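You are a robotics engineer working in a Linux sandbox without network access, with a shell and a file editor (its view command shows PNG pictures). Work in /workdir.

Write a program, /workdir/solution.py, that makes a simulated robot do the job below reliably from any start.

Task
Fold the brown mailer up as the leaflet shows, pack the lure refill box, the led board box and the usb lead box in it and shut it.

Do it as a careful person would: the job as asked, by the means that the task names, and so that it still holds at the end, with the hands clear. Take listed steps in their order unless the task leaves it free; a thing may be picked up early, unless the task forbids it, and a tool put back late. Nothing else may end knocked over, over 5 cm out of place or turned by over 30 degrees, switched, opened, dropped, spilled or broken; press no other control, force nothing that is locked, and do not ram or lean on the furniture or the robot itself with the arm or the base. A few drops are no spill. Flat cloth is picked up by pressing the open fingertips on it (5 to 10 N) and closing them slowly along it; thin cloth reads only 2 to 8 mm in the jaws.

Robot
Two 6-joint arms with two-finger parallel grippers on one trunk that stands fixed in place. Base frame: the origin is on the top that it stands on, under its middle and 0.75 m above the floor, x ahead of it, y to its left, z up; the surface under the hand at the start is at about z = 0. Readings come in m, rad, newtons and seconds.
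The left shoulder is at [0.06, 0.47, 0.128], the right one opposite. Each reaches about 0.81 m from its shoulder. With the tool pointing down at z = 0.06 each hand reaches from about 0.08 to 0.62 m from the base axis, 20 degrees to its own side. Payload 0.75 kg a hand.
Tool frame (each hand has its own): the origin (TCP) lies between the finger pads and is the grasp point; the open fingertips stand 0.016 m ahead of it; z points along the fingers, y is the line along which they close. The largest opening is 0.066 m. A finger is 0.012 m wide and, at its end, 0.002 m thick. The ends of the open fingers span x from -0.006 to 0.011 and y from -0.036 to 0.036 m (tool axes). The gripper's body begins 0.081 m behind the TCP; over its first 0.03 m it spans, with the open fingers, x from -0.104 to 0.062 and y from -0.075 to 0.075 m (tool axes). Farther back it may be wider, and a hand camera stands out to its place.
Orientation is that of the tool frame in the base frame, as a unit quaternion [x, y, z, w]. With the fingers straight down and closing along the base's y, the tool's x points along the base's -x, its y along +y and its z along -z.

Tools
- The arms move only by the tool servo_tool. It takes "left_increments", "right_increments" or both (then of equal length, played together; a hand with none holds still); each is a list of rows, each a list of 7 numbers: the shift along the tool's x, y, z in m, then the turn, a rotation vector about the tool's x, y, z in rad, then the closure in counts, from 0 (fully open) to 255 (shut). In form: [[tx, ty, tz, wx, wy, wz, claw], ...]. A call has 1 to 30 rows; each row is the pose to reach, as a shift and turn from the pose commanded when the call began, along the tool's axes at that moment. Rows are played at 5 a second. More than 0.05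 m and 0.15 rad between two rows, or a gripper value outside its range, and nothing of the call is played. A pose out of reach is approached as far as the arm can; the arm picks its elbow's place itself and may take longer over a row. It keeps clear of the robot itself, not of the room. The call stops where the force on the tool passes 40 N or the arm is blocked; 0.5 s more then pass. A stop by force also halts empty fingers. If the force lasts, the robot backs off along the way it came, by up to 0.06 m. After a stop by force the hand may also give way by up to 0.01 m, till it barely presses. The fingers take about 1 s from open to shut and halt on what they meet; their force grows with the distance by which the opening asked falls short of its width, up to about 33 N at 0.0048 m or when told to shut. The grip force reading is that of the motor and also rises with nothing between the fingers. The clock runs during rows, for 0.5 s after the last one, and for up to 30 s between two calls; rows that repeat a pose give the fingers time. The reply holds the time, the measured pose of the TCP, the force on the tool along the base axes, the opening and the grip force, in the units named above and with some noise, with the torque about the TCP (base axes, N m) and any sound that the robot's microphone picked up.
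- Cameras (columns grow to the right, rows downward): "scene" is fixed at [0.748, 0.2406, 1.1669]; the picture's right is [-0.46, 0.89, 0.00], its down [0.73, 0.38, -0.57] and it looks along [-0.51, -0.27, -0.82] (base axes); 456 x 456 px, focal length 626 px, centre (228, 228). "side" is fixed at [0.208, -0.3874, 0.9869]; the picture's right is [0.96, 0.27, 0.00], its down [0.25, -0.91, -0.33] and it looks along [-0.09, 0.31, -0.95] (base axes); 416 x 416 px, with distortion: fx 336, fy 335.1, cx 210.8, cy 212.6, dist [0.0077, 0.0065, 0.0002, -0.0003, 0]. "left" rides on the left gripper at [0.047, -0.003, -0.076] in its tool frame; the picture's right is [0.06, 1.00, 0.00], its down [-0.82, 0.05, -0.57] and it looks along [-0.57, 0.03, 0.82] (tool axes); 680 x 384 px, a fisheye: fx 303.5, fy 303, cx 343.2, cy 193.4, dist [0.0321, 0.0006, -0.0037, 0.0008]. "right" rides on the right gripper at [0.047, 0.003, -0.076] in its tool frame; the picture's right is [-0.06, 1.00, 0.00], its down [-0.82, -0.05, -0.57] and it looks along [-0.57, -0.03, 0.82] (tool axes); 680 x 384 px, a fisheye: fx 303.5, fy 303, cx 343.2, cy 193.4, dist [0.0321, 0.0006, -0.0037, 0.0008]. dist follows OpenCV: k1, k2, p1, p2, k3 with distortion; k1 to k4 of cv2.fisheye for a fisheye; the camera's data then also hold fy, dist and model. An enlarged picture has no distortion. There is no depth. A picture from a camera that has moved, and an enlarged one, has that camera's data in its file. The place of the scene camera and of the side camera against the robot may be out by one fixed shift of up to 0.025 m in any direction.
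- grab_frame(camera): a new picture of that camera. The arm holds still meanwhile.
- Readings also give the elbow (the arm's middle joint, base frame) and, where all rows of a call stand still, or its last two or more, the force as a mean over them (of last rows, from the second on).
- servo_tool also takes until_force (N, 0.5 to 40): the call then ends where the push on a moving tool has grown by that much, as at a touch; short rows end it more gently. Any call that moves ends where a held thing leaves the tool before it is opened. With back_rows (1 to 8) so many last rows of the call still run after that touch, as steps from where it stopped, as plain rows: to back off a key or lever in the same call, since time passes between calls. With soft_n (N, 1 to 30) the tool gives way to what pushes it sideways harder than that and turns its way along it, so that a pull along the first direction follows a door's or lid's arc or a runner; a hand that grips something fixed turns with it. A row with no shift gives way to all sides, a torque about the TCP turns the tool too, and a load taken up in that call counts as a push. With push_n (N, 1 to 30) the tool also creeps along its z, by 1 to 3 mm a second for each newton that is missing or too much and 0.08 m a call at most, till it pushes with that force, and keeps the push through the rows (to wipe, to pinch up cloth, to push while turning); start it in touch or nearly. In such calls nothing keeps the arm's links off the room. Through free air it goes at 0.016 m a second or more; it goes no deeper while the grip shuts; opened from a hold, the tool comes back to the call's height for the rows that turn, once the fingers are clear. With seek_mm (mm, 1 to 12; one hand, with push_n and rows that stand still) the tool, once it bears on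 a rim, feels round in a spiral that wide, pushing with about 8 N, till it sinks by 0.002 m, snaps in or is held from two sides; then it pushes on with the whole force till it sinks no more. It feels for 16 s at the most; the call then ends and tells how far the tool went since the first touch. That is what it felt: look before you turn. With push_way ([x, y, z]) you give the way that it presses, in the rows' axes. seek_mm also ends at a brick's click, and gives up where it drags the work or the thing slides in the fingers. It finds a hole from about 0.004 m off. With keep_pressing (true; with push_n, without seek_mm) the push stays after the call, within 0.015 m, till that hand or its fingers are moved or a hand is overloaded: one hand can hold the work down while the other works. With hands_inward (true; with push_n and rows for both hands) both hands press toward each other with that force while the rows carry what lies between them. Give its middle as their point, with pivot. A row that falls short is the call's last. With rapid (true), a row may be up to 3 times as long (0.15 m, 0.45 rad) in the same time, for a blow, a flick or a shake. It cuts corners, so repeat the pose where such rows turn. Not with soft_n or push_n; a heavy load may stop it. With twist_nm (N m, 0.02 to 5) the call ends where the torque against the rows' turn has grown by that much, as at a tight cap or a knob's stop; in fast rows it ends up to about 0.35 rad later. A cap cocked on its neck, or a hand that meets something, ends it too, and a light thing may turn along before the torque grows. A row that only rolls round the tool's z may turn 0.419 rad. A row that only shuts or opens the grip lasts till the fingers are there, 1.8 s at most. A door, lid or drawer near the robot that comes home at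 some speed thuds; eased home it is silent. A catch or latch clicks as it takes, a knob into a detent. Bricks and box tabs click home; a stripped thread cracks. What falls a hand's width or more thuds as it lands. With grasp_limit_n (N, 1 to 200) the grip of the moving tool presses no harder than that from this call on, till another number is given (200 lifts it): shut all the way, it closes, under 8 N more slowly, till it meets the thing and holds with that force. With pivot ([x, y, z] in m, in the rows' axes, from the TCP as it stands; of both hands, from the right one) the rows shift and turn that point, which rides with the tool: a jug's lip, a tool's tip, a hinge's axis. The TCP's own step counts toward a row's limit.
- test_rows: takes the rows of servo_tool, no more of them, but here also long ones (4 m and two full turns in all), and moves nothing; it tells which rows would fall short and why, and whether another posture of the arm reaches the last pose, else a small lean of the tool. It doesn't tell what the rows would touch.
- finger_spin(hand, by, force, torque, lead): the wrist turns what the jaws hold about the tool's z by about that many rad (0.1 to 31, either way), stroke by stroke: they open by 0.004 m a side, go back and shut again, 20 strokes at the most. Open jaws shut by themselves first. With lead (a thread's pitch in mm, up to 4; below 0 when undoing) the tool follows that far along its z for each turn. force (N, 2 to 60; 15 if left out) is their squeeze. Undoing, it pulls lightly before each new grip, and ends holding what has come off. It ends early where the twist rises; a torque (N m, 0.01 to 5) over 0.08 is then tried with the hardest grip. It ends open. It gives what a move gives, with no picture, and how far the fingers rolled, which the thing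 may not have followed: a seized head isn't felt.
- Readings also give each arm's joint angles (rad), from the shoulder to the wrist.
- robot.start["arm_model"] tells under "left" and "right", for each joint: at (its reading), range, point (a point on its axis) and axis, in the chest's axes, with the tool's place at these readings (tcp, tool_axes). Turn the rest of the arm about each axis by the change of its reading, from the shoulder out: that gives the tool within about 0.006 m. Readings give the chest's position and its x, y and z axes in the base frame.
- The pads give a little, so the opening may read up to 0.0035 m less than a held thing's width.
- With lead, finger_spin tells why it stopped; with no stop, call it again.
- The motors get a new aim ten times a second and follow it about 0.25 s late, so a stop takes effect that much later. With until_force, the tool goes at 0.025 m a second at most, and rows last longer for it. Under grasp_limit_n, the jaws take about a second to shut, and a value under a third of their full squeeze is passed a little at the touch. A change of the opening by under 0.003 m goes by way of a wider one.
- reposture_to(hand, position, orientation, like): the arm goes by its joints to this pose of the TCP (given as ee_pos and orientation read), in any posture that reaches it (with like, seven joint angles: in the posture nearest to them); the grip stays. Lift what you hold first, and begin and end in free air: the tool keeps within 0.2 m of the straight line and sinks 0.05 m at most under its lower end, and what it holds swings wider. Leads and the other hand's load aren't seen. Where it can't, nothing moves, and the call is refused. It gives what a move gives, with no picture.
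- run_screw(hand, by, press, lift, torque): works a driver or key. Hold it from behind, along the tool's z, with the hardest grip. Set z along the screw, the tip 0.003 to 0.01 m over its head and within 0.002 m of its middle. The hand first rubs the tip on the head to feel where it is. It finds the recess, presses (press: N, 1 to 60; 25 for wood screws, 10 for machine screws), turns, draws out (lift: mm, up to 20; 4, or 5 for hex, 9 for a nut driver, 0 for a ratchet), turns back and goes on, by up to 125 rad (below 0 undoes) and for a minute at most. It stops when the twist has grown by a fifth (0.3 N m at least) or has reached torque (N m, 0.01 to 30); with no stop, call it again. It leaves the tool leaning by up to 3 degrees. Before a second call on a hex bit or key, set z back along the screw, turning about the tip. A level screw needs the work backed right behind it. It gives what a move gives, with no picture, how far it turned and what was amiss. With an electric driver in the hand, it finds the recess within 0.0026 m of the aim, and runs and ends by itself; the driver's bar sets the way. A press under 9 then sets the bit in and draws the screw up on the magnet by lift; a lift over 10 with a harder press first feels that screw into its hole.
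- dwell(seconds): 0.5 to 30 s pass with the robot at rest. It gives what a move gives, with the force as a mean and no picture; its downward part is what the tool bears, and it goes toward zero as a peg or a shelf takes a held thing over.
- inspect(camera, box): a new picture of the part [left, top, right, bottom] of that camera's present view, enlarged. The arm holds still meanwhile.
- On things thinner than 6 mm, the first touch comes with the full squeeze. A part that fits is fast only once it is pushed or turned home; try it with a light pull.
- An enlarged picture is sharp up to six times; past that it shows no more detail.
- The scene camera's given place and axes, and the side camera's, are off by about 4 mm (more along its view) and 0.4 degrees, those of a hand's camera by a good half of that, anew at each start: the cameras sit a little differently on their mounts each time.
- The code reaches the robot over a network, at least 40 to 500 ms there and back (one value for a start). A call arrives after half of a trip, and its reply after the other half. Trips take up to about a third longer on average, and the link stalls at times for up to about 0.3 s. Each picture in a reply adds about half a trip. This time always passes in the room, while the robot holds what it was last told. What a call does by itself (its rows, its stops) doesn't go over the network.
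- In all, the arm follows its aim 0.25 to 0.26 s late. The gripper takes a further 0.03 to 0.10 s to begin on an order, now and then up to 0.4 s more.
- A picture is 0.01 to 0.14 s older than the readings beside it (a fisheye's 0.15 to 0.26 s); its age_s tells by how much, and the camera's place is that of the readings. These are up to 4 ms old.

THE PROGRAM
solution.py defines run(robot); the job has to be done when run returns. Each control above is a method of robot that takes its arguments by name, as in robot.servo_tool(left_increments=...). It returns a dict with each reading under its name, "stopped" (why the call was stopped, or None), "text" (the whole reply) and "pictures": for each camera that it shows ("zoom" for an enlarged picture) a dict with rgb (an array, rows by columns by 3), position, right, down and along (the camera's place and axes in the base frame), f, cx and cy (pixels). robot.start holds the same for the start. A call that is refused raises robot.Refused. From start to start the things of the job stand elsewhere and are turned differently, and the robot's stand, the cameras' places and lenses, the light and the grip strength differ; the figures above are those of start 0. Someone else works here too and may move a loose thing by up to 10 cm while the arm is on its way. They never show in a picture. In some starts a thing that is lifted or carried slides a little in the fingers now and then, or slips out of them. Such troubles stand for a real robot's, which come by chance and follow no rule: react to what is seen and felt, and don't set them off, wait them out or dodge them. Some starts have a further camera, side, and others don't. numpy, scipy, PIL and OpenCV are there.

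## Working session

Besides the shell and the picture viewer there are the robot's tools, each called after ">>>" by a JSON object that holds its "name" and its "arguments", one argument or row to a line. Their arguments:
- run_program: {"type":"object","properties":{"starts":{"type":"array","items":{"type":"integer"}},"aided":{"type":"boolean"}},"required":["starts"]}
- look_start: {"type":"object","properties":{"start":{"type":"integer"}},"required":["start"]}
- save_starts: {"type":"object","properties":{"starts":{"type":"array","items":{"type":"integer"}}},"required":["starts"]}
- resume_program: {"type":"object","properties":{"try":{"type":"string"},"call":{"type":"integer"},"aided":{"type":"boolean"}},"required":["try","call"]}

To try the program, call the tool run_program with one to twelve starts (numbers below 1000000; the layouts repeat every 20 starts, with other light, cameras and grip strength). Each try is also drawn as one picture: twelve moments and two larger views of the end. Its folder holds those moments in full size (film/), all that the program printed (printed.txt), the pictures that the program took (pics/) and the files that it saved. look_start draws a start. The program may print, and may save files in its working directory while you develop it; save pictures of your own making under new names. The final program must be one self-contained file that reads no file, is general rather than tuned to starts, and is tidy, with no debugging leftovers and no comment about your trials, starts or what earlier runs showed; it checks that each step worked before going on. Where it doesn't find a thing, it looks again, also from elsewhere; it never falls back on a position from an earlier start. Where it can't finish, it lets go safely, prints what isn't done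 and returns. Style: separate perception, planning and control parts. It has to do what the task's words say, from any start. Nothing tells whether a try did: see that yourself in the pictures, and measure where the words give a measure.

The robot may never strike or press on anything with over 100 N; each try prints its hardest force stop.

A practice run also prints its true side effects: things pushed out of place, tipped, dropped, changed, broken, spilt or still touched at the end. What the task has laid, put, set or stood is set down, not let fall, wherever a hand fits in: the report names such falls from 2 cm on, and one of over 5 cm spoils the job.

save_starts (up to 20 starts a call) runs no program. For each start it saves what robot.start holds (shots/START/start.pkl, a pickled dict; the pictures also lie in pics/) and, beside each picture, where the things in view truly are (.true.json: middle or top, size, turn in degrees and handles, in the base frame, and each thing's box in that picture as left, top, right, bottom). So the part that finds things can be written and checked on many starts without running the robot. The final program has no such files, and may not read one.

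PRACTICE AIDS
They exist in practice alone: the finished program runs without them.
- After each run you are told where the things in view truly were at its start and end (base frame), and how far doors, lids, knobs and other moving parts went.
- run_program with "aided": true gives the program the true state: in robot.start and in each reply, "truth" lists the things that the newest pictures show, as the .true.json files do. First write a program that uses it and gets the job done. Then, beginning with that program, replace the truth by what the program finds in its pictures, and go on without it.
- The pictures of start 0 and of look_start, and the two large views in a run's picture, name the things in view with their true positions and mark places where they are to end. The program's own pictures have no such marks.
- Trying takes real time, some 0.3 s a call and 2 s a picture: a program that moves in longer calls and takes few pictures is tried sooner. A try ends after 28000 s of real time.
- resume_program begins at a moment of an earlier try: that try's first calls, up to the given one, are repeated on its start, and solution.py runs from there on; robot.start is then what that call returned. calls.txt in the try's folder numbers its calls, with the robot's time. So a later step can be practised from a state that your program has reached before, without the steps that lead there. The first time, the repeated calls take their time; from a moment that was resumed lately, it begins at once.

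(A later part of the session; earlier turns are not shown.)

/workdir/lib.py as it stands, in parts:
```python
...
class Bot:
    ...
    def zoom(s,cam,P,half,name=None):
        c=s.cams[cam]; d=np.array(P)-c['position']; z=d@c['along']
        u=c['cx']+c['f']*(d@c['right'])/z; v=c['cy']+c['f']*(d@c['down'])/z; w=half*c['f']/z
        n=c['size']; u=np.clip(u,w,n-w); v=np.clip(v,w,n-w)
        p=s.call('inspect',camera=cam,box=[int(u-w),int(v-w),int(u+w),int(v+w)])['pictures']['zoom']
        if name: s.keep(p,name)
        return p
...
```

```bash
cd /workdir && for s in 42 43 44 45 48 51 53 56; do echo -n "$s: "; grep -E "^ plan|^ slide|^Held|^The mailer|^Not|STOPPED" runs/059_start$s/out.txt | sed -E "s/^ slide.*/S/; s/^ plan \(//; s/\) [-0-9.]+ [LR]:.*//; s/.*STOPPED.*/!/; s/[', ()]//g; s/foldbackear/BE/; s/foldfrontear/FE/; s/pack.*/P/; s/foldwing/W/; s/rollinner/roll/" | paste -sd' '; done; python3 - <<'E'
import cv2,numpy as np,glob
ims=[]
for s in (40,42,43,44,45,46,48,51,53,56):
    im=cv2.imread(f'/workdir/runs/059_start{s}/film.png'); fs=sorted(glob.glob(f'/workdir/runs/059_start{s}/pics/*zoom.png'))
    z=cv2.resize(cv2.imread(fs[-1]),(330,330)); cv2.putText(z,str(s),(5,20),0,0.7,(0,255,0),2); ims.append(z)
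cv2.imwrite('/workdir/my/g.png',np.vstack([np.hstack(ims[:5]),np.hstack(ims[5:])]))
E
```

```text
42: pryupfront liftfront liftfront overfoldfront S liftback S overfoldback S BE-1 BE-1 FE-1 S S BE1 S FE1 rightback S roll-1 S roll1 S P P P W1 W1 S W-1 foldtuck S closelid ThemailerisfoldedupP
43: S pryupfront liftfront ! liftfront ! liftfront ! liftfront S liftfront ! liftfront overfoldfront S liftback S overfoldback S BE-1 ! BE-1 S BE1 FE-1 S FE1 rightback S roll-1 S roll1 S P P P W1 S W-1 foldtuck closelid ThemailerisfoldedupP
44: pryupfront pryupfront liftfront liftfront overfoldfront S liftback S overfoldback S BE-1 S BE1 S FE-1 ! FE-1 S FE1 rightback roll-1 S roll1 S P P P S W-1 S W1 foldtuck closelid ThemailerisfoldedupP
45: pryupfront liftfront liftfront ! liftfront overfoldfront ! S liftback S overfoldback S BE-1 FE-1 S BE1 S FE1 rightback S roll-1 S S roll1 P P S P W1 W1 S W-1 foldtuck S closelid ThemailerisfoldedupP
48: pryupfront liftfront liftfront liftfront overfoldfront liftback overfoldback S BE-1 ! S overfoldback BE1 S FE1 S BE-1 S FE-1 unW-1 rightback roll1 S roll-1 S P P P S W-1 S W1 W1 foldtuck closelid ThemailerisfoldedupP
51: pryupfront liftfront liftfront liftfront ! liftfront overfoldfront liftback overfoldback S S BE-1 FE-1 S BE1 S FE1 rightback S roll-1 S roll1 P P P S W-1 W-1 S W1 foldtuck closelid ThemailerisfoldedupP
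53: S pryupfront liftfront liftfront liftfront ! liftfront overfoldfront ! overfoldfront S liftback S overfoldback S BE-1 FE-1 S BE1 S FE1 rightback S roll-1 S roll1 seattop1 S P P P P W-1 S W1 foldtuck S closelid ThemailerisfoldedupP
56: pryupfront liftfront S liftfront liftfront overfoldfront liftback S overfoldback S BE-1 S BE1 FE-1 S FE1 rightback roll1 S roll-1 S P P P S W-1 S W1 foldtuck S closelid ThemailerisfoldedupP
```

View /workdir/my/g.png

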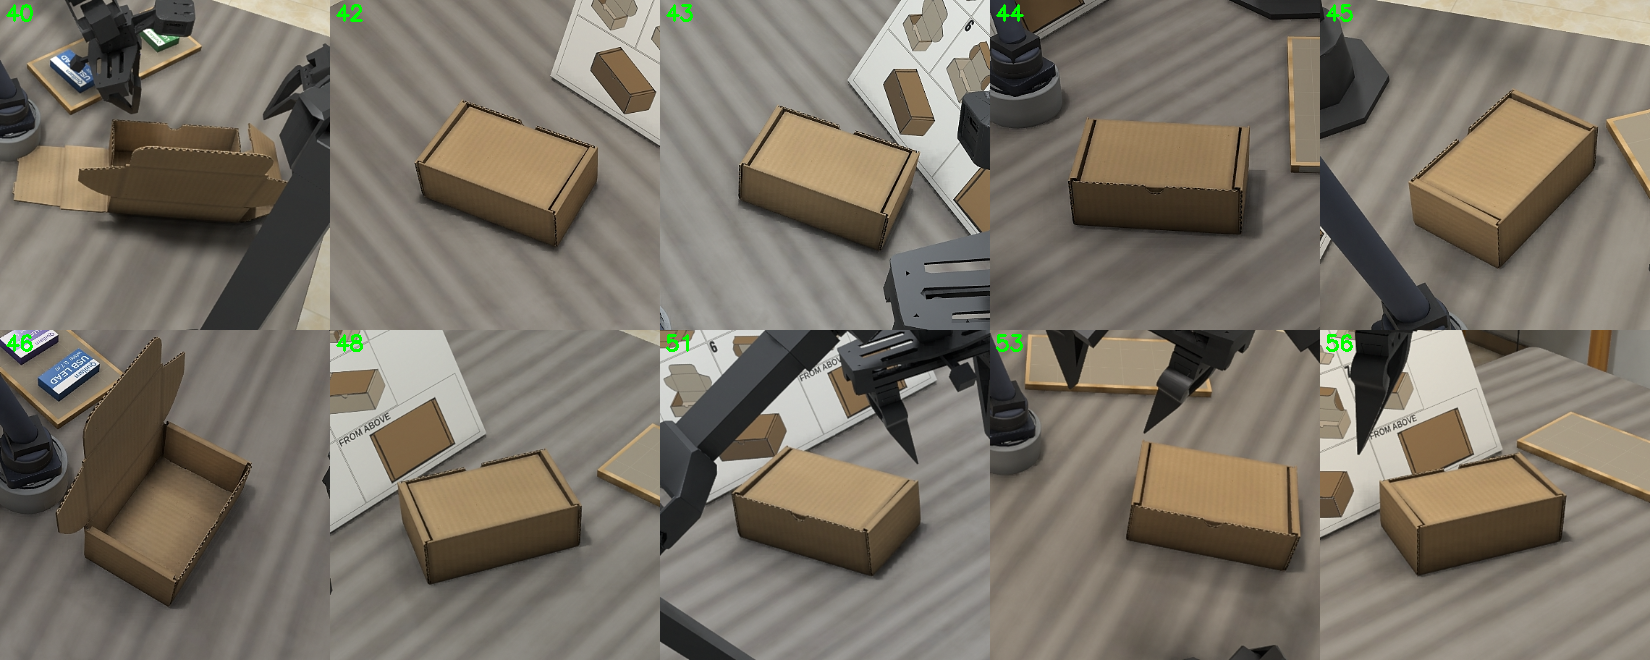

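```bash
cd /workdir && ls && wc -l src/*.py && ls runs | tail -12 && cat sm lg mkall.py
```

```text
__pycache__
ctl.py
dev.py
ed.py
exp.py
harness.py
id1.py
lg
lib.py
mkall.py
mkdev.py
mock.py
my
o
ortho.py
pics
runs
shots
sm
solution.py
src
start0
t1.py
t2.py
t3.py
t4.py
t5.py
t6.py
t7.py
t8.py
t9.py
   123 src/a_geometry.py
   100 src/b_mailer.py
   178 src/c_robot.py
   541 src/d_vision.py
   206 src/e_planning.py
   703 src/e_strokes.py
    89 src/e_tslides.py
   213 src/e_umoves.py
   201 src/f_control.py
   287 src/g_bench.py
   309 src/h_job.py
  2950 total
058_start32
058_start35
059_start40
059_start42
059_start43
059_start44
059_start45
059_start46
059_start48
059_start51
059_start53
059_start56
#!/bin/bash
grep -E "^ plan|^ slide|TEXT|FAILED|^Held|^Not done|^KeyError|no travel|STOPPED|^==|Error$X" runs/$1_start$2/out.txt | sed -E 's/^== .*call ([0-9]+) (t=[0-9]+) [^|]*\|([^|]*)\| \[([-0-9]*), ([-0-9]*), [0-9]*\](.*)$/ =\1 \2\3@\4,\5\6/; s/\(the readings.*//; s/; the commanded.*//; s/ t0$//; s/\?//g; s/stopped in row ([0-9]+) \((.)[a-z]* hand\): the force on the tool passed its limit at/r\1 \2 F/; s/stopped in row.*left the tool/parted/; s/ err \[0. 0. 0.\].*//; s/[a-z]{3}=//g; s/ [0-9]+s$//; s/no travel.*/NT/' | tr -d "'()" | paste -sd' ' | sed 's/ plan /\n/g; s/ slide/\n slide/g; s/  */ /g' | cut -c1-${W:-260}
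#!/bin/bash
# lg RUN START [from-pattern]
grep -v "^  File\|^    [a-z~^]* *[~^]\|^    [a-rt-z]\|^    self\|^Traceback" runs/$1_start$2/out.txt | sed -n "/${3:-.}/,\$p" | cut -c1-${W:-170}
"""one-file practice build with logging"""
import glob,sys,re
src=''.join(open(f).read() for f in sorted(glob.glob('/workdir/src/*.py')))
dev=src+'''
import glob,pickle,os,sys
np.set_printoptions(precision=2,suppress=True,linewidth=160)
def xyt(T): return vec(T[0,3],T[1,3],np.degrees(heading(T))).round(1)
'''
exp=open('/workdir/exp.py').read()
exp=exp[:exp.index('    def key(b)')]+"    def survey(b): Job.survey(b); mark(b,'cal')\n"+exp[exp.index('    def calibrate(b)'):]
har=open('/workdir/harness.py').read()
har=har[:har.index("    b,tr=pickle.load")]+har[har.index('def keep('):]
open('/workdir/solution.py','w').write(f'''import sys,types,time
for name,text in (('dev',{dev!r}),('harness',{har!r}),('exp',{exp!r})):
    sys.modules[name]=types.ModuleType(name); exec(compile(text,name,'exec'),sys.modules[name].__dict__)
from exp import *
@guarded
def run(robot):
    b=begin(robot,cls=Dev); b.robot.real=time.time()+{int(sys.argv[1])*60}
    b.patience={{('lift','front'):7,'pry up':12,('lift','back'):6,'roll':5,'fold':6,'seat':6,'close':5,'right':6}}; b.robot.until=2500
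    b.snaps=set(); dev.Job=lambda robot: b
    dev.run(b.robot); b.snap(); mark(b,'END '+believed(b.mailer))
''')
open('/workdir/my/all.py','w').write(src)
```

```bash
cd /workdir && cat src/h_job.py
```

```text
# ======================================================================================
# The job
# ======================================================================================

COMFORTABLE = 2.0


class Job(Bench):
    """Plans each move, plays it, and looks whether it worked."""

    def __init__(self, robot):
        super().__init__(robot)
        self.agenda, self.setbacks, self.legs = Agenda(), 0, {}

    def prepare(self, moves):
        """One of the moves and a plan for it; only where nothing else will do, it may brush the lid."""
        for brush in (0, 10, 25):
            if found := self.arrange(moves, brush):
                return found
        raise Trouble(f"the arms cannot get at the mailer to {moves[0]}")

    def arrange(self, moves, brush):
        """The same, or None; where all moves are awkward or impossible, the mailer is slid first."""
        for slid in range(6):
            best, steps = None, []
            for move in moves:
                steps.append(move.step(Shape(self.mailer.folds, brush=brush)).varied(self.rng, 0.3 * min(self.setbacks, 3)))
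                plan = steps[-1].choose(self.chains, self.room, self.mailer.place)
                if plan and plan.cost < COMFORTABLE + 0.5 * slid:
                    return move, plan
                if plan and (best is None or plan.cost < best[1].cost):
                    best = move, plan
            if slid == 5:
                break
            slides = Slides(self.shape, self.mailer.place, self.chains, self.room, self.rng)
            way = next(filter(None, (slides.toward(step, best[1].cost - 0.4 if best else np.inf) for step in steps)), None)
            if way is None:
                break
            self.slide(*way)
        return best

    def hover(self, *choices):
        """Bring the hands to where their strokes begin and look; tells whether the mailer is still as planned for."""
        planned = self.mailer
        goals = {choice.side: (choice.joints[0], choice.strokes.openings[0]) for choice in choices}
        self.park(*(SHOULDERS.keys() - goals.keys()))
        if not self.travel(goals, (25,)):
            self.park(*goals)
            if not self.travel(goals):
                self.observe()
                return False
        eyes = [OTHER[side] if self.arms[side].loaded else side for side in goals]
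        if not self.glance(eyes) and not self.glance([*eyes, *self.fixed]):
            self.observe()
            if planned.offset(self.mailer) > 12 or not self.travel(goals):
                return False
        return planned.offset(self.mailer) < 12

    def play(self, choice, *legs, stride=9.0, **options):
        keys = choice.keys(self.place_for(choice.side), *legs)
        if keys:
            self.legs[choice.side] = legs[-1]
        return not keys or self.driver.follow(choice.side, keys, stride, **options)

    def bear(self, choice, *legs):
        """Where a hand that presses down has met the card higher or lower than believed, let it press anew from there."""
        arm = self.arms[choice.side]
        for _ in range(3 if arm.push[2] < -8 else 0):
            height = apply(arm.tool, TIP * Z)[2] - apply(arm.chain.tool(arm.wanted), TIP * Z)[2]
            if abs(height) < 2.5 or height < 0 and np.linalg.norm(arm.force) > 25:
                break
            self.slips[choice.side] = self.slips.get(choice.side, 0) - (height - np.sign(height)) * Z
            if not self.driver.follow(choice.side, choice.keys(self.place_for(choice.side), *legs)[-1:], hold=1):
                return False
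        return True

    def take(self, choice):
        """From hovering to the first touch and the grip; a pinch has to feel the card."""
        arm, limit = self.arms[choice.side], choice.strokes.grip[0]
        if not self.play(choice, "hover", "near", hold=1):
            return False
        if limit < 200:
            gripped = self.play(choice, "set") and self.bear(choice, "set") and self.play(choice, "grip", hold=1, grasp_limit_n=limit)
        else:
            gripped = self.play(choice, "set", "grip", hold=1, grasp_limit_n=limit) and self.bear(choice, "set", "grip")
        return gripped and (arm.grip != CARD or 0.3 < arm.opening < 8)

    def let_go(self, choice):
        if not self.play(choice, "back", "open", "leave") and not self.play(choice, "open", "leave"):
            self.back_off(choice.side, choice.strokes.openings[-1])

    def slide(self, grip, places):
        """Take hold of the mailer and slide it through the places."""
        if not self.hover(grip):
            return
        arm = self.arms[grip.side]
        if self.take(grip):
            keys = [grip.keys(pose(p=Z) @ place, "grip")[0] for place in places]
            self.driver.follow(grip.side, keys, 16)
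            reached = places[np.argmin([np.abs(difference(key.tool, arm.tool)) @ vec(1, 1, 1, 100, 100, 100) for key in keys])]
            self.mailer = self.mailer.moved(reached)
            self.seen = self.seen.moved(blend(reached, places[0], 0.4 * arm.push.any()))
        self.let_go(grip)
        self.check([grip.side], "front")

    def check(self, sides, crease):
        if crease == "lid" or not self.glance([*sides, "scene"], crease):
            self.observe(crease)

    def latch(self, work):
        """Squeeze a rolled wall and work it up and down till its tabs are heard to click home."""
        for attempt in range(3):
            if attempt:
                self.play(work, "ease", hold=1)
            self.play(work, "clamp", hold=3)
            self.play(work, "latch", hold=1)
            if self.driver.heard.count("click") >= 2:
                return

    def stroke(self, work, hold):
        """Play a stroke, with the other hand holding the mailer if need be; tells whether nothing stopped it."""
        def holder(leg, **options):
            return hold is None or self.play(hold, leg, **options)

        strokes = work.strokes
        if not ((hold is None or self.take(hold)) and holder("rock", stride=6, hold=2) and self.take(work)
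                and holder("down", stride=6) and holder("shift") and self.play(work, "raise")
                and self.play(work, "fold", stride=strokes.stride, hold=2 + 5 * min(strokes.wait, 1), grasp_limit_n=strokes.grip[1])):
            return False
        if work.keys(self.mailer.place, "finish"):
            self.let_go(hold)
            self.mailer, self.seen = (Mailer(self.mailer.place, shape.folds) for shape in (strokes.shape_after("fold"), strokes.left_at("fold")))
            hold = self.park(hold.side)
            if not self.play(work, "finish", stride=6, hold=3):
                return False
            self.latch(work)
        if strokes.wait > 1:
            self.robot.dwell(seconds=strokes.wait - 1)
        self.let_go(work)
        if hold:
            self.let_go(hold)
        return True

    def carry_out(self, moves):
        """Make one of the moves and measure what came of it; gives the move."""
        for _ in range(5):
            move, (_, work, hold) = self.prepare(moves)
            choices = [work] if hold is None else [hold, work]
            self.setbacks += 1
            if not self.hover(*choices):
                continue
            self.driver.heard, self.legs[work.side], before = "", "hover", self.mailer.folds[move.crease]
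            if self.stroke(work, hold):
                after = work.strokes.shape_after("leave")
                for arm in self.arms.values():
                    arm.boldness = 1.0
            else:
                after = work.strokes.left_at(self.legs[work.side])
                for choice in choices[::-1]:
                    self.back_off(choice.side, max(self.arms[choice.side].opening, choice.strokes.openings[-1]))
            self.agenda.note(move, self.driver.heard)
            self.firm = latched(self.agenda.clicked)
            self.mailer = Mailer(self.mailer.place, after.folds).folded(self.firm)
            self.check([choice.side for choice in choices], move.crease)
            if abs(self.mailer.folds[move.crease] - before) > rad(5):
                self.setbacks = 0
            return move
        raise Trouble("the hands cannot get to the mailer")

    def work_off(self, due):
        """Make moves till none is due."""
        while moves := due(self.shape):
            if self.agenda.tries[moves[0].name] >= 18:
                raise Trouble(f"it does not work to {moves[0]}")
            self.carry_out(moves)

    # ---- Packing ----

    def fetch(self, parcel, pick, planned):
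        """Look at the box once more from above and lift it; gives where it stood, or None if it is not in the hand.

        A box that lies too close to another is only dragged clear.
        """
        side, arm = pick.side, self.arms[pick.side]
        self.park(OTHER[side])
        if not self.travel({side: (pick.joints[0], OPEN)}):
            return None
        view = self.shoot(side)
        found = find_parcel([view], parcel, planned, 24, self.support)
        place = min((found.place, found.place @ planar(0, 0, np.pi)), key=lambda place: np.abs(place - planned).sum())
        if found.score < SPOTTED or joint_room(arm.chain.joints(pick.keys(place, "set")[0].tool)) < -0.05:
            return None
        free = elbow_room(parcel, place, self.neighbours(view, parcel, place), self.support)
        if free is not None:
            self.driver.follow(side, pick.keys(place, "over"), hold=1)
            self.driver.follow(side, pick.keys(place, "press") + pick.keys(free, "press"), 6, hold=1)
            self.driver.follow(side, pick.keys(free, "over") + pick.keys(free, "hover"))
            return None
        self.driver.follow(side, pick.keys(place, "hover", "near"), hold=1)
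        if self.driver.follow(side, pick.keys(place, "set"), 8, hold=1):
            self.driver.follow(side, pick.keys(place, "grip"), hold=3, grasp_limit_n=pick.strokes.grip[0])
            arm.loaded = bool(abs(arm.opening + 1.5 - parcel.size[0]) < 8)
        if not arm.loaded:
            self.back_off(side, OPEN)
            return None
        self.driver.follow(side, pick.keys(place, "leave"))
        return place

    def set_down(self, side, down, opened):
        self.driver.follow(side, down, 8, hold=1)
        self.arms[side].loaded = False
        self.driver.follow(side, opened, 14)

    def put_back(self, pick, place):
        if self.travel({pick.side: (pick.joints[0], OPEN)}):
            self.set_down(pick.side, pick.keys(place, "grip"), pick.keys(place, "set") + pick.keys(place, "hover"))

    def stow(self, step):
        """Carry the box that is in the hand to the mailer and set it down in it; tells whether that could be done."""
        for _ in range(3):
            plan = step.choose(self.chains, self.room, self.mailer.place)
            if plan and self.hover(plan.work):
                put, place = plan.work, self.mailer.place
                self.set_down(put.side, put.keys(place, "hover", "near", "set"), put.keys(place, "open", "leave"))
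                return True
        return False

    def shows(self, side, parcel, near):
        """Whether this hand's camera shows the box close to a pose, in the mailer."""
        found = find_parcel([self.shoot(side)], parcel, near, 32, self.support)
        return found.score > 0.7 * SPOTTED and self.is_inside(found.place)

    def pack(self, parcel):
        """Put a box into the mailer, on top of those that are there."""
        near = self.room.board
        for _ in range(8):
            near = self.locate(parcel, near)
            if self.is_inside(near):
                break
            pick, near, step = packing(self.shape, parcel, self.level, near, self.chains, self.room)
            self.prepare([Move(("pack", parcel.name), None, lambda shape: step)])
            try:
                place = self.fetch(parcel, pick, near)
                if place is None:
                    continue
                if not self.stow(step):
                    self.put_back(pick, place)
                    continue
                near = self.mailer.place
                if self.shows(pick.side, parcel, near):
                    break
            except Slipped:
                near = self.arms[pick.side].tool
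                self.back_off(pick.side, OPEN)
        else:
            raise Trouble(f"the {parcel.name} cannot be packed")
        self.level += parcel.size[2]

    # ---- The whole ----

    def raise_walls(self):
        self.work_off(self.agenda.walls)

    def shut(self):
        """Shut the lid, and see that it stays so with the hands clear."""
        for _ in range(4):
            self.work_off(self.agenda.lid)
            self.park(*SHOULDERS)
            self.robot.dwell(seconds=5)
            self.observe("lid")
            if not self.agenda.lid(self.shape):
                return
        raise Trouble("the lid does not stay shut")

    def stand_down(self):
        """Set down what a hand still carries, open both hands and draw them up."""
        for side, arm in self.arms.items():
            with contextlib.suppress(Trouble, self.robot.Refused):
                if arm.loaded:
                    tool = arm.tool
                    low = nudged(tool, vec(0, 0, self.support(tool[None])[0] + 5 - apply(tool, TIP * Z)[2], 0, 0, 0))
                    self.set_down(side, [Key(low, arm.grip, squeeze=OPEN)], [Key(low, OPEN), Key(tool, OPEN)])
                if self.room and not self.is_parked(side):
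                    self.back_off(side, OPEN)
        if self.room:
            with contextlib.suppress(Trouble, self.robot.Refused):
                self.park(*SHOULDERS)


def run(robot):
    job = Job(robot)
    steps = [("find the things", job.survey), ("fold up the mailer's walls", job.raise_walls),
             *((f"pack the {parcel.name}", functools.partial(job.pack, parcel)) for parcel in PARCELS),
             ("shut the mailer", job.shut)]
    for attempt in range(4):
        try:
            if attempt and steps[0][1] != job.survey:
                job.observe()
            while steps:
                steps[0][1]()
                del steps[0]
        except (Trouble, robot.Refused, ArithmeticError, ValueError, IndexError) as trouble:
            print(f"Held up: {trouble}.")
            job.stand_down()
        else:
            return print("The mailer is folded up, packed and shut.")
    print(f"Not done: {'; '.join(name for name, _ in steps)}.")
```

```bash
cd /workdir && cat src/e_planning.py src/e_tslides.py src/e_umoves.py
```

```text
# ======================================================================================
# Planning
# ======================================================================================

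NO_FORCE = np.zeros(3)
Key = namedtuple("Key", "tool opening force squeeze", defaults=(NO_FORCE, 0.0))


def dense(keys, stride, swivel):
    """The keys with more put between them, so that no step shifts or turns the tool by more than given."""
    out = [keys[0]]
    for a, b in zip(keys, keys[1:]):
        step = difference(a.tool, b.tool)
        count = int(np.ceil(max(np.linalg.norm(step[:3]) / stride, np.linalg.norm(step[3:]) / swivel,
                                np.linalg.norm(b.force - a.force) / 5, abs(b.opening - a.opening) / (5 if b.force.any() else 9), 1e-3)))
        for share in np.arange(1, count + 1) / count:
            out.append(Key(nudged(a.tool, share * step), *(u + share * (v - u) for u, v in zip(a[1:], b[1:]))))
    return out


def joint_path(waypoints, stride, swivel):
    """Joint angles along straight lines in joint space, spaced by the tool's shift and turn."""
    out = [waypoints[0]]
    for a, b in zip(waypoints, waypoints[1:]):
        shares = np.linspace(0, 1, 41)
        T = links(a + shares[:, None] * (b - a))[0]
        shift = np.linalg.norm(np.diff(T[:, :3, 3], axis=0), axis=1)
        angle = np.arccos(np.clip((np.sum(T[1:, :3, :3] * T[:-1, :3, :3], (1, 2)) - 1) / 2, -1, 1))
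        length = np.cumsum([0, *np.maximum(np.maximum(shift / stride, angle / swivel), np.abs(b - a).max() / 40 / 0.15)])
        count = max(1, int(np.ceil(length[-1])))
        out += [a + share * (b - a) for share in np.interp(np.arange(1, count + 1) / count * length[-1], length, shares)]
    return np.array(out)


def openings_along(path, first, last):
    """On a way through the air the jaws shut at once, but open only from halfway on."""
    return np.where(np.arange(len(path)) < len(path) // 2, min(first, last), last).astype(float)


def make_card_points(spacing=7.0):
    """Points that cover the blank, and the panel of each."""
    grid = np.stack(np.meshgrid(np.arange(-224, 225, spacing), np.arange(-119, 286, spacing)), -1).reshape(-1, 2)
    points, panels = [EDGES.point], [EDGES.panel]
    for index, panel in enumerate(PANELS.values()):
        inside = np.vstack([grid[panel.beyond(grid) < -2], panel.outline])
        points.append(np.column_stack([inside, np.full(len(inside), CARD / 2)]))
        panels.append(np.full(len(inside), index))
    return np.vstack(points), np.concatenate(panels)


CARD_POINTS, CARD_PANELS = make_card_points()


def card_points(frames):
    T = np.array([frames[name] for name in NAMES])[CARD_PANELS]
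    return np.einsum("nij,nj->ni", T[:, :3, :3], CARD_POINTS) + T[:, :3, 3]


def box_gap(points, half):
    excess = np.abs(points) - half
    return np.linalg.norm(np.maximum(excess, 0), axis=-1) + np.minimum(excess.max(-1), 0)


def post_gap(points, centre, radius, height):
    return np.maximum(np.linalg.norm(points[..., :2] - centre[:2], axis=-1) - radius, points[..., 2] - height)


class Room:
    """The things that stay where they are. Gaps are measured from any stack of points."""

    CELL, CORNER, CELLS = 6.0, vec(-300, -620, 3), (190, 207, 60)
    OVERHANG = 35

    def __init__(self, blank, board, leaflet, hands):
        """The table is only trusted under the hands' first places and under what stands on it; the mailer may hang over that a little."""
        self.board, self.leaflet = board, leaflet
        corners = vec((-1, -1, 0), (-1, 1, 0), (1, 1, 0), (1, -1, 0)) / 2
        feet = [apply(blank, EDGES.point), apply(board, corners * BOARD_SIZE), apply(leaflet, corners * LEAFLET_SIZE),
                0.93 * np.array(hands), *(shoulder + corners * 2 * BASE_RADIUS for shoulder in SHOULDERS.values())]
        self.table = Polygon(np.vstack(feet)[:, :2])
        self.table.offsets += self.OVERHANG

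    @staticmethod
    def pole_gap(points):
        way = unit(POLE_HIGH - POLE_LOW)
        offset = points - POLE_LOW
        shaft = np.linalg.norm(offset - np.maximum(offset @ way, 0)[..., None] * way, axis=-1) - POLE_RADIUS
        return np.minimum(shaft, post_gap(points, POLE_LOW, FOOT_RADIUS, POLE_LOW[2]))

    @staticmethod
    def base_gap(points):
        points = np.concatenate([points[..., :1], np.abs(points[..., 1:2]), points[..., 2:]], -1)
        shoulder = SHOULDERS["left"]
        return np.minimum.reduce([post_gap(points, shoulder, BASE_RADIUS, 170), post_gap(points, shoulder, PLATE_RADIUS, 25),
                                  box_gap(points - (shoulder * vec(1, 1, 0) - 135 * X), vec(75, 55, 75))])

    def things_gap(self, points):
        local = apply(inverse(self.board), points)
        board = np.minimum(box_gap(local, BOARD_SIZE * vec(0.5, 0.5, 1)), box_gap(local, vec(52, 128, 30)))
        local = apply(inverse(self.leaflet), points)
        slope = (local + LEAFLET_SIZE[1] / 2 * Y) @ unit(vec(0, -LEAFLET_SIZE[2], LEAFLET_RUN))
        return np.minimum(board, np.maximum(box_gap(local, LEAFLET_SIZE * vec(0.5, 0.5, 1)), slope) - 10)

    def gap(self, points):
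        """The robot keeps some distance from itself, which counts as part of it."""
        return np.minimum(np.minimum(self.pole_gap(points), self.base_gap(points)) - 15, self.things_gap(points))

    def fields(self):
        """The gap on a grid, for a hand and for card. Card that lies flat passes under the robot's feet."""
        points = np.moveaxis(np.indices(self.CELLS, np.float32), 0, -1) * self.CELL + self.CORNER
        pole, base, things = (np.array([gap(layer) for layer in points], np.float32)
                              for gap in (self.pole_gap, self.base_gap, self.things_gap))
        for_hand = np.minimum(np.minimum(pole, base) - 15, things)
        pole[:, :, 0], base[:, :, 0] = np.inf, base[:, :, 0] + 45
        return {"hand": for_hand, "card": np.minimum(np.minimum(pole, base), things)}

    def coarse_gap(self, points, of="hand"):
        cells = np.moveaxis((points - self.CORNER) / self.CELL + 0.5, -1, 0).astype(int)
        return self.fields[of].ravel()[np.ravel_multi_index(cells, self.CELLS, mode="clip")]

    def card_gap(self, places, points, swing=0.0):
        """For a stack of places: how far these points of the mailer are from the fixed things, if it may swing by that angle."""
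        points = points[np.unique(np.round(points / 22), axis=0, return_index=True)[1]]
        sweep = swing * np.linalg.norm(points[:, :2], axis=1)
        return np.concatenate([(self.coarse_gap(points @ np.swapaxes(part[:, :3, :3], 1, 2) + part[:, None, :3, 3], "card") - sweep).min(1)
                               for part in np.array_split(places, len(places) // 1000 + 1)])

    def support(self, places, spots):
        """For a stack of places: how far these spots of the mailer's plane lie within the table's rim."""
        xy = spots @ np.swapaxes(places[:, :2, :2], 1, 2) + places[:, None, :2, 3]
        return -self.table.beyond(xy).max(1)

    def bears(self, points, margin):
        """Whether the table is surely under all these points."""
        return all(self.table.beyond(point[:2]) < 5 - self.OVERHANG - margin for point in points)

    def arm_gap(self, chain, q, opening, coarse=False):
        """For a stack of postures: how far hand and arm are from the fixed things."""
        skin, balls = hand_skin(chain.tool(q), opening), chain.spheres(q)
        arm = np.minimum(np.minimum(self.pole_gap(balls) - 15, self.things_gap(balls)), balls[..., 2]) - ARM_RADII
        return np.minimum((self.coarse_gap if coarse else self.gap)(skin).min((-1, -2)), arm.min(-1))


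class Surroundings:
    """All that one arm has to keep clear of while it travels: room, table, card and the other arm."""

    def __init__(self, chain, room, card, other):
        self.chain, self.room, self.card, self.other = chain, room, card, other

    def gaps(self, path, opening):
        body = Body(self.chain, path, opening)
        gaps = np.minimum.reduce([self.room.arm_gap(self.chain, path, opening), body.skins[..., 2].min(1),
                                  body.gaps(self.other) - 50, wrist_radius(path) - 70])
        for i, (T, opening, balls) in enumerate(zip(body.tools, body.openings, body.balls)):
            gaps[i] = min(gaps[i], hand_distances(T, opening, self.card).min(),
                          (cdist(self.card[::5], balls[6:]) - ARM_RADII[6:]).min())
        return gaps

    def passable(self, waypoints, openings, ends, clearance):
        """Whether the way keeps so far clear; near its ends it may be as tight as they are."""
        for stride in (70, 20):
            path = joint_path(waypoints, stride, stride / 200)
            travel = np.cumsum([0, *np.linalg.norm(np.diff(self.chain.tool(path)[:, :3, 3], axis=0), axis=1)])
            needed = np.minimum(ends[0] + clearance / 170 * travel, ends[1] + clearance / 170 * (travel[-1] - travel)) - 3
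            if np.any(self.gaps(path, openings_along(path, *openings)) < np.minimum(needed, clearance)):
                return False
        return True

    def route(self, start, goal, openings, clearance, rng):
        """Waypoints in joint space from start to goal, or None."""
        ends = self.gaps(np.array([start, goal]), vec(min(openings), openings[1]))

        def drawn_off(q, up, back):
            T = self.chain.tool(q)
            return np.clip(self.chain.joints(nudged(T, vec(*(up * Z - back * T[:3, 2]), 0, 0, 0))), JOINT_LOW, JOINT_HIGH)

        def ways_out(q):
            tucked = q - vec(0, 0.45, -0.3, 0, 0, 0)
            return [[], [drawn_off(q, 60, 0)], [drawn_off(q, 30, 60)], [drawn_off(q, 150, 0)], [drawn_off(q, 90, 90)],
                    [drawn_off(q, 0, 110)], [drawn_off(q, 40, 30), np.clip(tucked, JOINT_LOW, JOINT_HIGH)]]

        exits = ways_out(start), ways_out(goal)
        options = [a + b[::-1] for a, b in itertools.product(*exits)]
        for _ in range(90):
            high = (start + goal) / 2 + rng.normal(0, [0.5, 0.2, 0.3, 0.4, 0.3, 0.5]) - vec(0, 0.6, 0, 0, 0, 0)
            a, b = (ways[rng.integers(len(ways))] for ways in exits)
            options.append(a + [np.clip(high, JOINT_LOW, JOINT_HIGH)] + b[::-1])
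        options = [[start, *vias, goal] for vias in options]
        for waypoints in sorted(options, key=lambda w: np.abs(np.diff(w, axis=0) * vec(2, 2, 2, 1, 1, 0.6)).max(1).sum()):
            if self.passable(waypoints, openings, ends, clearance):
                return waypoints[1:]
        return None


def viewpoints(chain, target, distances, tilts, count, rng):
    """Postures in which the hand's camera looks at the target."""
    azimuth, roll = rng.uniform(-np.pi, np.pi, (2, count))
    tilt = rad(rng.uniform(*tilts, count))
    camera = spin(2, azimuth) @ spin(1, np.pi - tilt) @ spin(2, roll)
    R = camera @ turn(Y * np.arctan2(-CAMERA_LOOKS[0], CAMERA_LOOKS[2]) * 0.75)
    eye = target - rng.uniform(*distances, (count, 1)) * camera[..., 2]
    q = chain.joints(stack_poses(R, eye - R @ CAMERA_AT))
    return q[joint_room(q) > 0.05]


class Slides:
    """All places to which the mailer can be slid, on a grid through where it stands.

    It is led by its front wall, or by a side wall once the tuck flap hangs over the front one.
    While the front wall is too low to be pinched, the mailer is dragged by a fingertip and cannot be turned.
    """

    STRIDE, TURNS, REGRIP = 20.0, 36, 400.0

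    def __init__(self, shape, place, chains, room, rng):
        self.chains, self.room, self.rng = chains, room, rng
        xs, ys = (np.arange(low, high, self.STRIDE) + (at - low) % self.STRIDE
                  for at, low, high in zip(place[:2, 3], (0, -330), (480, 330)))
        x, y, yaw = np.meshgrid(xs, ys, heading(place) + np.arange(self.TURNS) * 2 * np.pi / self.TURNS, indexing="ij")
        self.places = stack_poses(spin(2, yaw), np.stack([x, y, 0 * x], -1)).reshape(-1, 4, 4)
        start = np.abs(self.places - place).sum((1, 2)).argmin()
        gaps, swung = (room.card_gap(self.places, card_points(shape.frames), swing) for swing in (0, 0.08))
        support = room.support(self.places, PANELS["floor"].outline)
        free = np.flatnonzero((gaps >= min(gaps[start] - 3, 12)) & (support >= min(support[start] - 3, 0)))
        self.dragged = shape.degrees("front") < 44
        self.grips = [(side, strokes, index) for strokes in self.handles(shape) for index in range(len(strokes.ways))
                      if strokes.sound(index) for side in chains]
        nodes = np.full((len(self.grips) + 1, x.size), -1)
        nodes[-1, free] = 0
        for layer, (side, strokes, index) in zip(nodes, self.grips):
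            q = chains[side].joints(self.places[free] @ strokes.tools[index, [0, 2], None])
            able = np.flatnonzero(joint_room(q).min(0) > 0.04)
            layer[free[able[room.arm_gap(chains[side], q[1, able], 30.0, coarse=True) > 10]]] = 0
        self.layers, self.cells = np.nonzero(nodes == 0)
        nodes[self.layers, self.cells] = np.arange(len(self.cells))
        self.resting = nodes[-1]
        graph = self.graph(nodes.reshape(-1, *x.shape), 1 + 2 * ramp(swung, 25, 5) + 12 * ramp(swung, 3, -20))
        self.lengths, self.before = csgraph.dijkstra(graph, directed=False, indices=self.resting[start], return_predecessors=True)

    def handles(self, shape):
        if self.dragged:
            return [presses(shape, (-40, 40), [20], 9, [0], range(0, 360, 120))]
        if shape.degrees("tuck") < 25:
            return [pinches(shape, "front", (-40, 40), [], (-30, 0, 30))]
        return [pinches(shape, ("outer", s), s * vec(2, 10), [], s * vec(40, 45), INNER_X - TOP_X + CARD) for s in SIDES]

    def graph(self, nodes, tightness):
        """Edges between neighbouring places under one grip, and from each grip to the mailer at rest."""
        held, edges = nodes[:-1], []
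        steps = list(itertools.product((-1, 0, 1), (-1, 0, 1), [0] if self.dragged else (-1, 0, 1)))
        for step in steps[len(steps) // 2 + 1:]:
            padded = np.pad(held, ((0, 0), (1, 1), (1, 1), (0, 0)), constant_values=-1)
            edges.append((np.roll(padded, step, (1, 2, 3))[:, 1:-1, 1:-1], self.STRIDE * np.linalg.norm(step)))
        costs = vec(*(self.REGRIP / 2 + 100 * strokes.costs[index] + 30 * self.rng.random() for _, strokes, index in self.grips))
        edges.append((np.broadcast_to(nodes[-1], held.shape), costs[:, None, None, None]))
        a, b, weights = [], [], []
        for neighbours, cost in edges:
            linked = (held >= 0) & (neighbours >= 0)
            a.append(held[linked])
            b.append(neighbours[linked])
            weights.append(np.broadcast_to(cost, held.shape)[linked] * tightness[self.cells[a[-1]]])
        return sparse.csr_matrix((np.concatenate(weights), (np.concatenate(a), np.concatenate(b))), (len(self.cells),) * 2)

    def toward(self, step, limit):
        """The first grip and its row of places on the way to where the step costs less than the limit, or None."""
        cells = np.flatnonzero(self.resting >= 0)
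        cells = cells[np.isfinite(self.lengths[self.resting[cells]]) & (self.lengths[self.resting[cells]] > 0)]
        cells = cells[step.room_left(self.room, self.places[cells]) > 12]
        cells = self.rng.permutation(cells)[:3000]
        if not len(cells):
            return None
        efforts = self.lengths[self.resting[cells]] / 900
        hopes = step.promise(self.chains, self.places[cells]) + efforts
        found = []
        for _ in range(40):
            i = hopes.argmin()
            if not np.isfinite(hopes[i]) or len(found) == 4:
                break
            place = self.places[cells[i]]
            plan = step.choose(self.chains, self.room, place, margin=6)
            if plan and plan.cost < limit:
                found.append((plan.cost + efforts[i], cells[i]))
            apart = np.linalg.norm((self.places[cells] - place)[:, :2] @ np.diag([140, 0, 0, 1.0]), axis=(1, 2))
            hopes = np.where(apart < 40, np.inf, hopes + 0.5 * ramp(apart, 130, 40) * (plan is None))
        if not found:
            return None
        way = [self.resting[min(found)[1]]]
        while self.before[way[-1]] >= 0:
            way.append(self.before[way[-1]])
        way = list(itertools.takewhile(lambda node: self.layers[node] < len(self.grips), way[-2::-1]))
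        (side, strokes, index), places = self.grips[self.layers[way[0]]], self.places[self.cells[way]]
        return Choice(0, side, strokes, index, self.chains[side].joints(places[0] @ strokes.tools[index])), places


# ---- What is to be done next, by the leaflet's order ----

EARS = [(ear, s) for ear in ("back ear", "front ear") for s in SIDES]
WINGS = [("wing", s) for s in SIDES]


class Move(namedtuple("Move", "name crease step")):
    """name is a verb and its object; step makes a Step for a shape."""

    def __str__(self):
        verb, thing = self.name
        return f"{verb} the {thing if isinstance(thing, str) else ('left ', 'right ')[thing[1] > 0] + thing[0]}"


def front_holds(shape, places, course):
    return pinches(shape, "front", places, course, range(-48, 49, 12))


def rocking(shape, s, degrees):
    """The course on which a hand that holds the front wall tilts the mailer, so that a finger can go in under side s."""
    return [("rock", shape.rocked(s, degrees), NO_FORCE), ("down", shape, NO_FORCE)]


def prying_front(shape, tries):
    return Step(pries(shape, *[(2, 9, 4), (1.3, 8, 3), (2.8, 10, 5), (1.7, 11, 6), (0.5, 7, 4), (3.5, 9, 2)][tries % 6]))


def lifting_front(shape, tries):
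    """The fingers keep off the front wall's notch."""
    return Step(scissors(shape, "front", (-62, -30, 30, 62), *((45, 25) if shape.degrees("front") > 32 else (52, 16))))


def overfolding_front(shape, tries):
    return Step(cracks(shape, "front", (-45, 0, 45), min(154 + 5 * tries, 164)))


def lifting_back(shape, tries, s):
    """Raise back wall and lid together by a wing's far corner, where the back wall's crease is the first to give."""
    level = shape.but({"tipped": 0})
    lifted = level.but({"back": max(shape.degrees("back") + 8, 24)})
    holds = then_straddle(front_holds(shape, (-60, -30, 30, 60), rocking(level, s, 12)), level, 18)
    holds.costs += np.abs(holds.ways.along + s * 60) / 150
    angle = max(86, lifted.degrees("back") + 10)
    return Step(pushes(level, "back", angle, ["lid", *WINGS], {0: (72, s * 90)}, (46, 52), 3, lifted, push=11), holds)


def overfolding_back(shape, tries, s):
    """The fingers take the lid by a wing and then move onto the back wall, so that the lid's own crease holds."""
    spots = {65: (72, s * 95), 110: (22, s * 62), 138: (-9, s * 55)}
    holds = presses(shape, (-158, -146, 146, 158), [0], 14, (20, 30, 40), opening=60)
    holds.costs += np.abs(holds.ways.x - s * 100) / 500
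    return Step(pushes(shape, "back", min(148 + 4 * tries, 160), ["lid", *WINGS], spots, (38, 48, 58, 68), 10, push=9), holds)


def hooks_wing(strokes, shape, s):
    """From 0 to 1, how near each push on a back ear comes to getting behind the lid's wing, which leans in with the wall."""
    wing = card_points(shape.but({"back": 108}).frames)[CARD_PANELS == NAMES.index(("wing", s))]
    behind = np.vstack([wing[::2] + depth * Y for depth in range(0, 90, 15)])
    square = np.argmin([abs(phase.shape.degrees(("back ear", s)) - 85) + 90 * (phase.leg != "fold") for phase in strokes.phases])
    return ramp(vec(*(hand_distances(tool, 0, behind).min() for tool in strokes.poses[square])), 0, -13) ** 2


def folding_ear(shape, tries, name):
    """Fold an ear so far that it rests square; one that stands out would bar the side wall's way."""
    ear, s = name
    if ear == "front ear":
        strokes = clasps(shape, name, min(165 + 4 * tries, 172), (43, 36), FRONT_Y - 25, (45, 60, 75, 90), 1, 8 + 5 * (tries % 3), 80)
    else:
        spots = {0: (40, -s * (BACK_Y + 30)), 120: (42, -s * (BACK_Y + 24))}
        strokes = pushes(shape, name, min(163 + 4 * tries, 171), [name], spots, (44, 51, 58), 1, follows=(0.3, 0.45, 0.6), gives=12)
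        strokes.costs += 1.5 * hooks_wing(strokes, shape, s)
    holds = presses(shape, -s * vec(0, 45, 125, 150), (-20, 0, 20), 19, opening=62)
    holds.costs += np.abs(holds.ways.x) / 250
    return Step(strokes, holds)


def unfolding_wing(shape, tries, s):
    """A wing that has been bent in too early would bar the side wall's way."""
    wing = ("wing", s)
    course = [("fold", led, NO_FORCE) for led in shape.toward({wing: max(-14 - 8 * tries, -35)}, 5)[1:]]
    strokes = pinches(shape, wing, -s * (LID_Y + vec(55, 80)), [*course, ("back", shape.but({wing: 0}), NO_FORCE)], range(-75, 76, 15))
    return Step(strokes, presses(shape, -s * vec(0, 45, 125, 150), (-20, 0, 20), 19, opening=62))


def righting_back(shape, tries, s):
    """The side wall's top strip can only cap the ears of walls that stand upright."""
    strokes = pushes(shape, "back", 98, ["lid", *WINGS], {0: (72, s * 95)}, (20, 38, 56), rest=84)
    return Step(strokes, presses(shape, (-120, -45, 45, 120), [-20], 16))


def rolling(shape, tries, s):
    """The front wall is held upright meanwhile, or its ear would prop up the top strip."""
    inner, places = ("inner", s), s * vec(30, 45, 60)
    course = [("down", shape.but({"front": 90}), -8 * Z)]
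    if shape.at(inner, PANELS[inner].length, 0)[2] > 32:
        return Step(rolls(shape, s), front_holds(shape, places, course))
    lifted = shape.but({("outer", s): 14, ("top", s): 6, inner: 6})
    return Step(rolls(shape, s, lifted), front_holds(shape, places, rocking(shape, s, 11 if is_rolled(shape, -s) else 8.5) + course))


def seating(shape, tries, s):
    """Press the rolled wall's tabs into their slots, with the fingertips across its top."""
    strokes = presses(shape, [s * 88], (-8, -16), 18 + 3 * tries, (0, 12, 24), level=WALL + CARD, opening=44, leg="fold")
    strokes.costs += np.where(np.abs(strokes.tools[:, 0, 1, 1]) > 0.99, 0, np.inf)
    return Step(strokes)


def folding_wing(shape, tries, s):
    holds = front_holds(shape, (-60, -46, 46, 60), [("down", shape.but({"front": 90}), -8 * Z)])
    return Step(clasps(shape, ("wing", s), min(160 + 5 * tries, 170), (40, 40), LID_Y + 50, (0, 15, 30, 45), 10), holds)


def folding_tuck(shape, tries):
    """The flap is folded only so far that it springs back against the front wall, which keeps the lid shut."""
    angle = 90 + 10 * tries
    course = [("fold", led, NO_FORCE) for led in shape.toward({"tuck": angle}, 7)[1:]]
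    course += [("back", led, NO_FORCE) for led in shape.but({"tuck": angle}).toward({"tuck": settled(angle)}, 4)[1:]]
    holds = presses(shape, (-89, 89), (0, 18), 14, (36, 48, 60), level=WALL + CARD)
    return Step(pinches(shape, "tuck", (-40, 0, 40), course, range(-60, 61, 15)), holds)


def closing(shape, tries):
    return Step(closes(shape, min(5 * tries, 10)), backstops(shape) if lid_angle(shape) < TUCKED else None)


def packing(shape, parcel, level, place, chains, room):
    """The most comfortable way to lift the box at this place, that place (which may be turned about), and the step to stow it."""
    trial = stows(shape, parcel, level, GRASPS)
    strokes = picks(parcel, GRASPS[[trial.sound(i) for i in range(len(GRASPS))]])
    options = [(pick, turned) for turned in (place, place @ planar(0, 0, np.pi))
               for chain in chains.values() for pick in Step.playable(strokes, chain, turned)]
    for pick, turned in sorted(options, key=lambda option: option[0].cost):
        chain = chains[pick.side]
        if room.arm_gap(chain, chain.joints(pose(p=35 * Z) @ turned @ strokes.tools[pick.index]), OPEN).min() > 0:
            return pick, turned, Stowing(stows(shape, parcel, level, strokes.ways[[pick.index]]), pick.side, place)
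    raise Trouble(f"the {parcel.name} is out of reach")


def bend(shape, s):
    return shape.degrees(("top", s)) + shape.degrees(("inner", s))


def is_rolled(shape, s):
    return shape.degrees(("outer", s)) > 80 and bend(shape, s) > 165


def latched(sides):
    """The angles of the creases that are fixed once the tabs of these sides are in their slots."""
    angles = {"front ear": 90, "back ear": 90, "outer": 90, "top": 80, "inner": 99.5}
    return {(part, s): rad(angle) for part, angle in angles.items() for s in sides}


class Agenda:
    """Tells which moves are due for a shape. A crease that has been tried is let off with a little less each time."""

    def __init__(self):
        self.tries, self.clicked = Counter(), set()

    def note(self, move, sounds):
        """Take note of a move that has been made, and of what was heard meanwhile."""
        self.tries[move.name] += 1
        if move.name[0] == "roll":
            self.tries["seat", ("top", move.crease[1])] = 0
        if move.name[0] in ("roll", "seat") and "click" in sounds:
            self.clicked.add(move.crease[1])

    def short(self, shape, crease, name, degrees, leeway=1.5):
        return shape.degrees(crease) < degrees - leeway * self.tries[name, crease]

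    def move(self, name, crease, step, *more):
        return Move((name, crease), crease, lambda shape: step(shape, self.tries[name, crease], *more))

    def walls(self, shape):
        """The moves of which one is due for the four walls to stand; none when they do."""
        short, move = functools.partial(self.short, shape), self.move
        if all(shape.degrees(ear) < 45 for ear in EARS):
            if shape.degrees("front") < 6:
                return [move("pry up", "front", prying_front)]
            if shape.degrees("back") < 3 and short("front", "lift", 58):
                return [move("lift", "front", lifting_front)]
            if shape.degrees("back") < 3 and short("front", "overfold", 84, 14):
                return [move("overfold", "front", overfolding_front)]
            if shape.degrees("back") < 20 or shape.folds.get("tipped"):
                return [move("lift", "back", lifting_back, s) for s in SIDES]
            if short("back", "overfold", 90, 7):
                return [move("overfold", "back", overfolding_back, s) for s in SIDES]
        open_sides = [s for s in SIDES if not is_rolled(shape, s)]
        for s in set(SIDES) - set(open_sides) - self.clicked:
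            if self.tries["seat", ("top", s)] < 2:
                return [move("seat", ("top", s), seating, s)]
        loose = [ear for ear in EARS if ear[1] in open_sides and short(ear, "fold", 81)]
        if loose:
            return [move("fold", ear, folding_ear, ear) for ear in loose if ear[0] == "back ear" or ("back ear", ear[1]) not in loose]
        bent = [s for s in open_sides if shape.degrees(("wing", s)) > 18 + 12 * self.tries["unfold", ("wing", s)]]
        if bent:
            return [move("unfold", ("wing", s), unfolding_wing, s) for s in bent]
        if len(open_sides) == 2 and short("back", "right", 83, 3):
            return [move("right", "back", righting_back, s) for s in SIDES]
        return [move("roll", ("inner", s), rolling, s) for s in open_sides]

    def lid(self, shape):
        """The moves of which one is due for the lid to be shut with wings and flap inside; none when it is."""
        if lid_angle(shape) >= np.interp(self.tries["close", "lid"], (1, 4), (86, 81)):
            return []
        if lid_angle(shape) < 35:
            loose = [wing for wing in WINGS if self.short(shape, wing, "fold", 88)]
            if loose:
                return [self.move("fold", wing, folding_wing, wing[1]) for wing in loose]
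            if self.short(shape, "tuck", "fold", 30):
                return [self.move("fold", "tuck", folding_tuck)]
        return [self.move("close", "lid", closing)]
```

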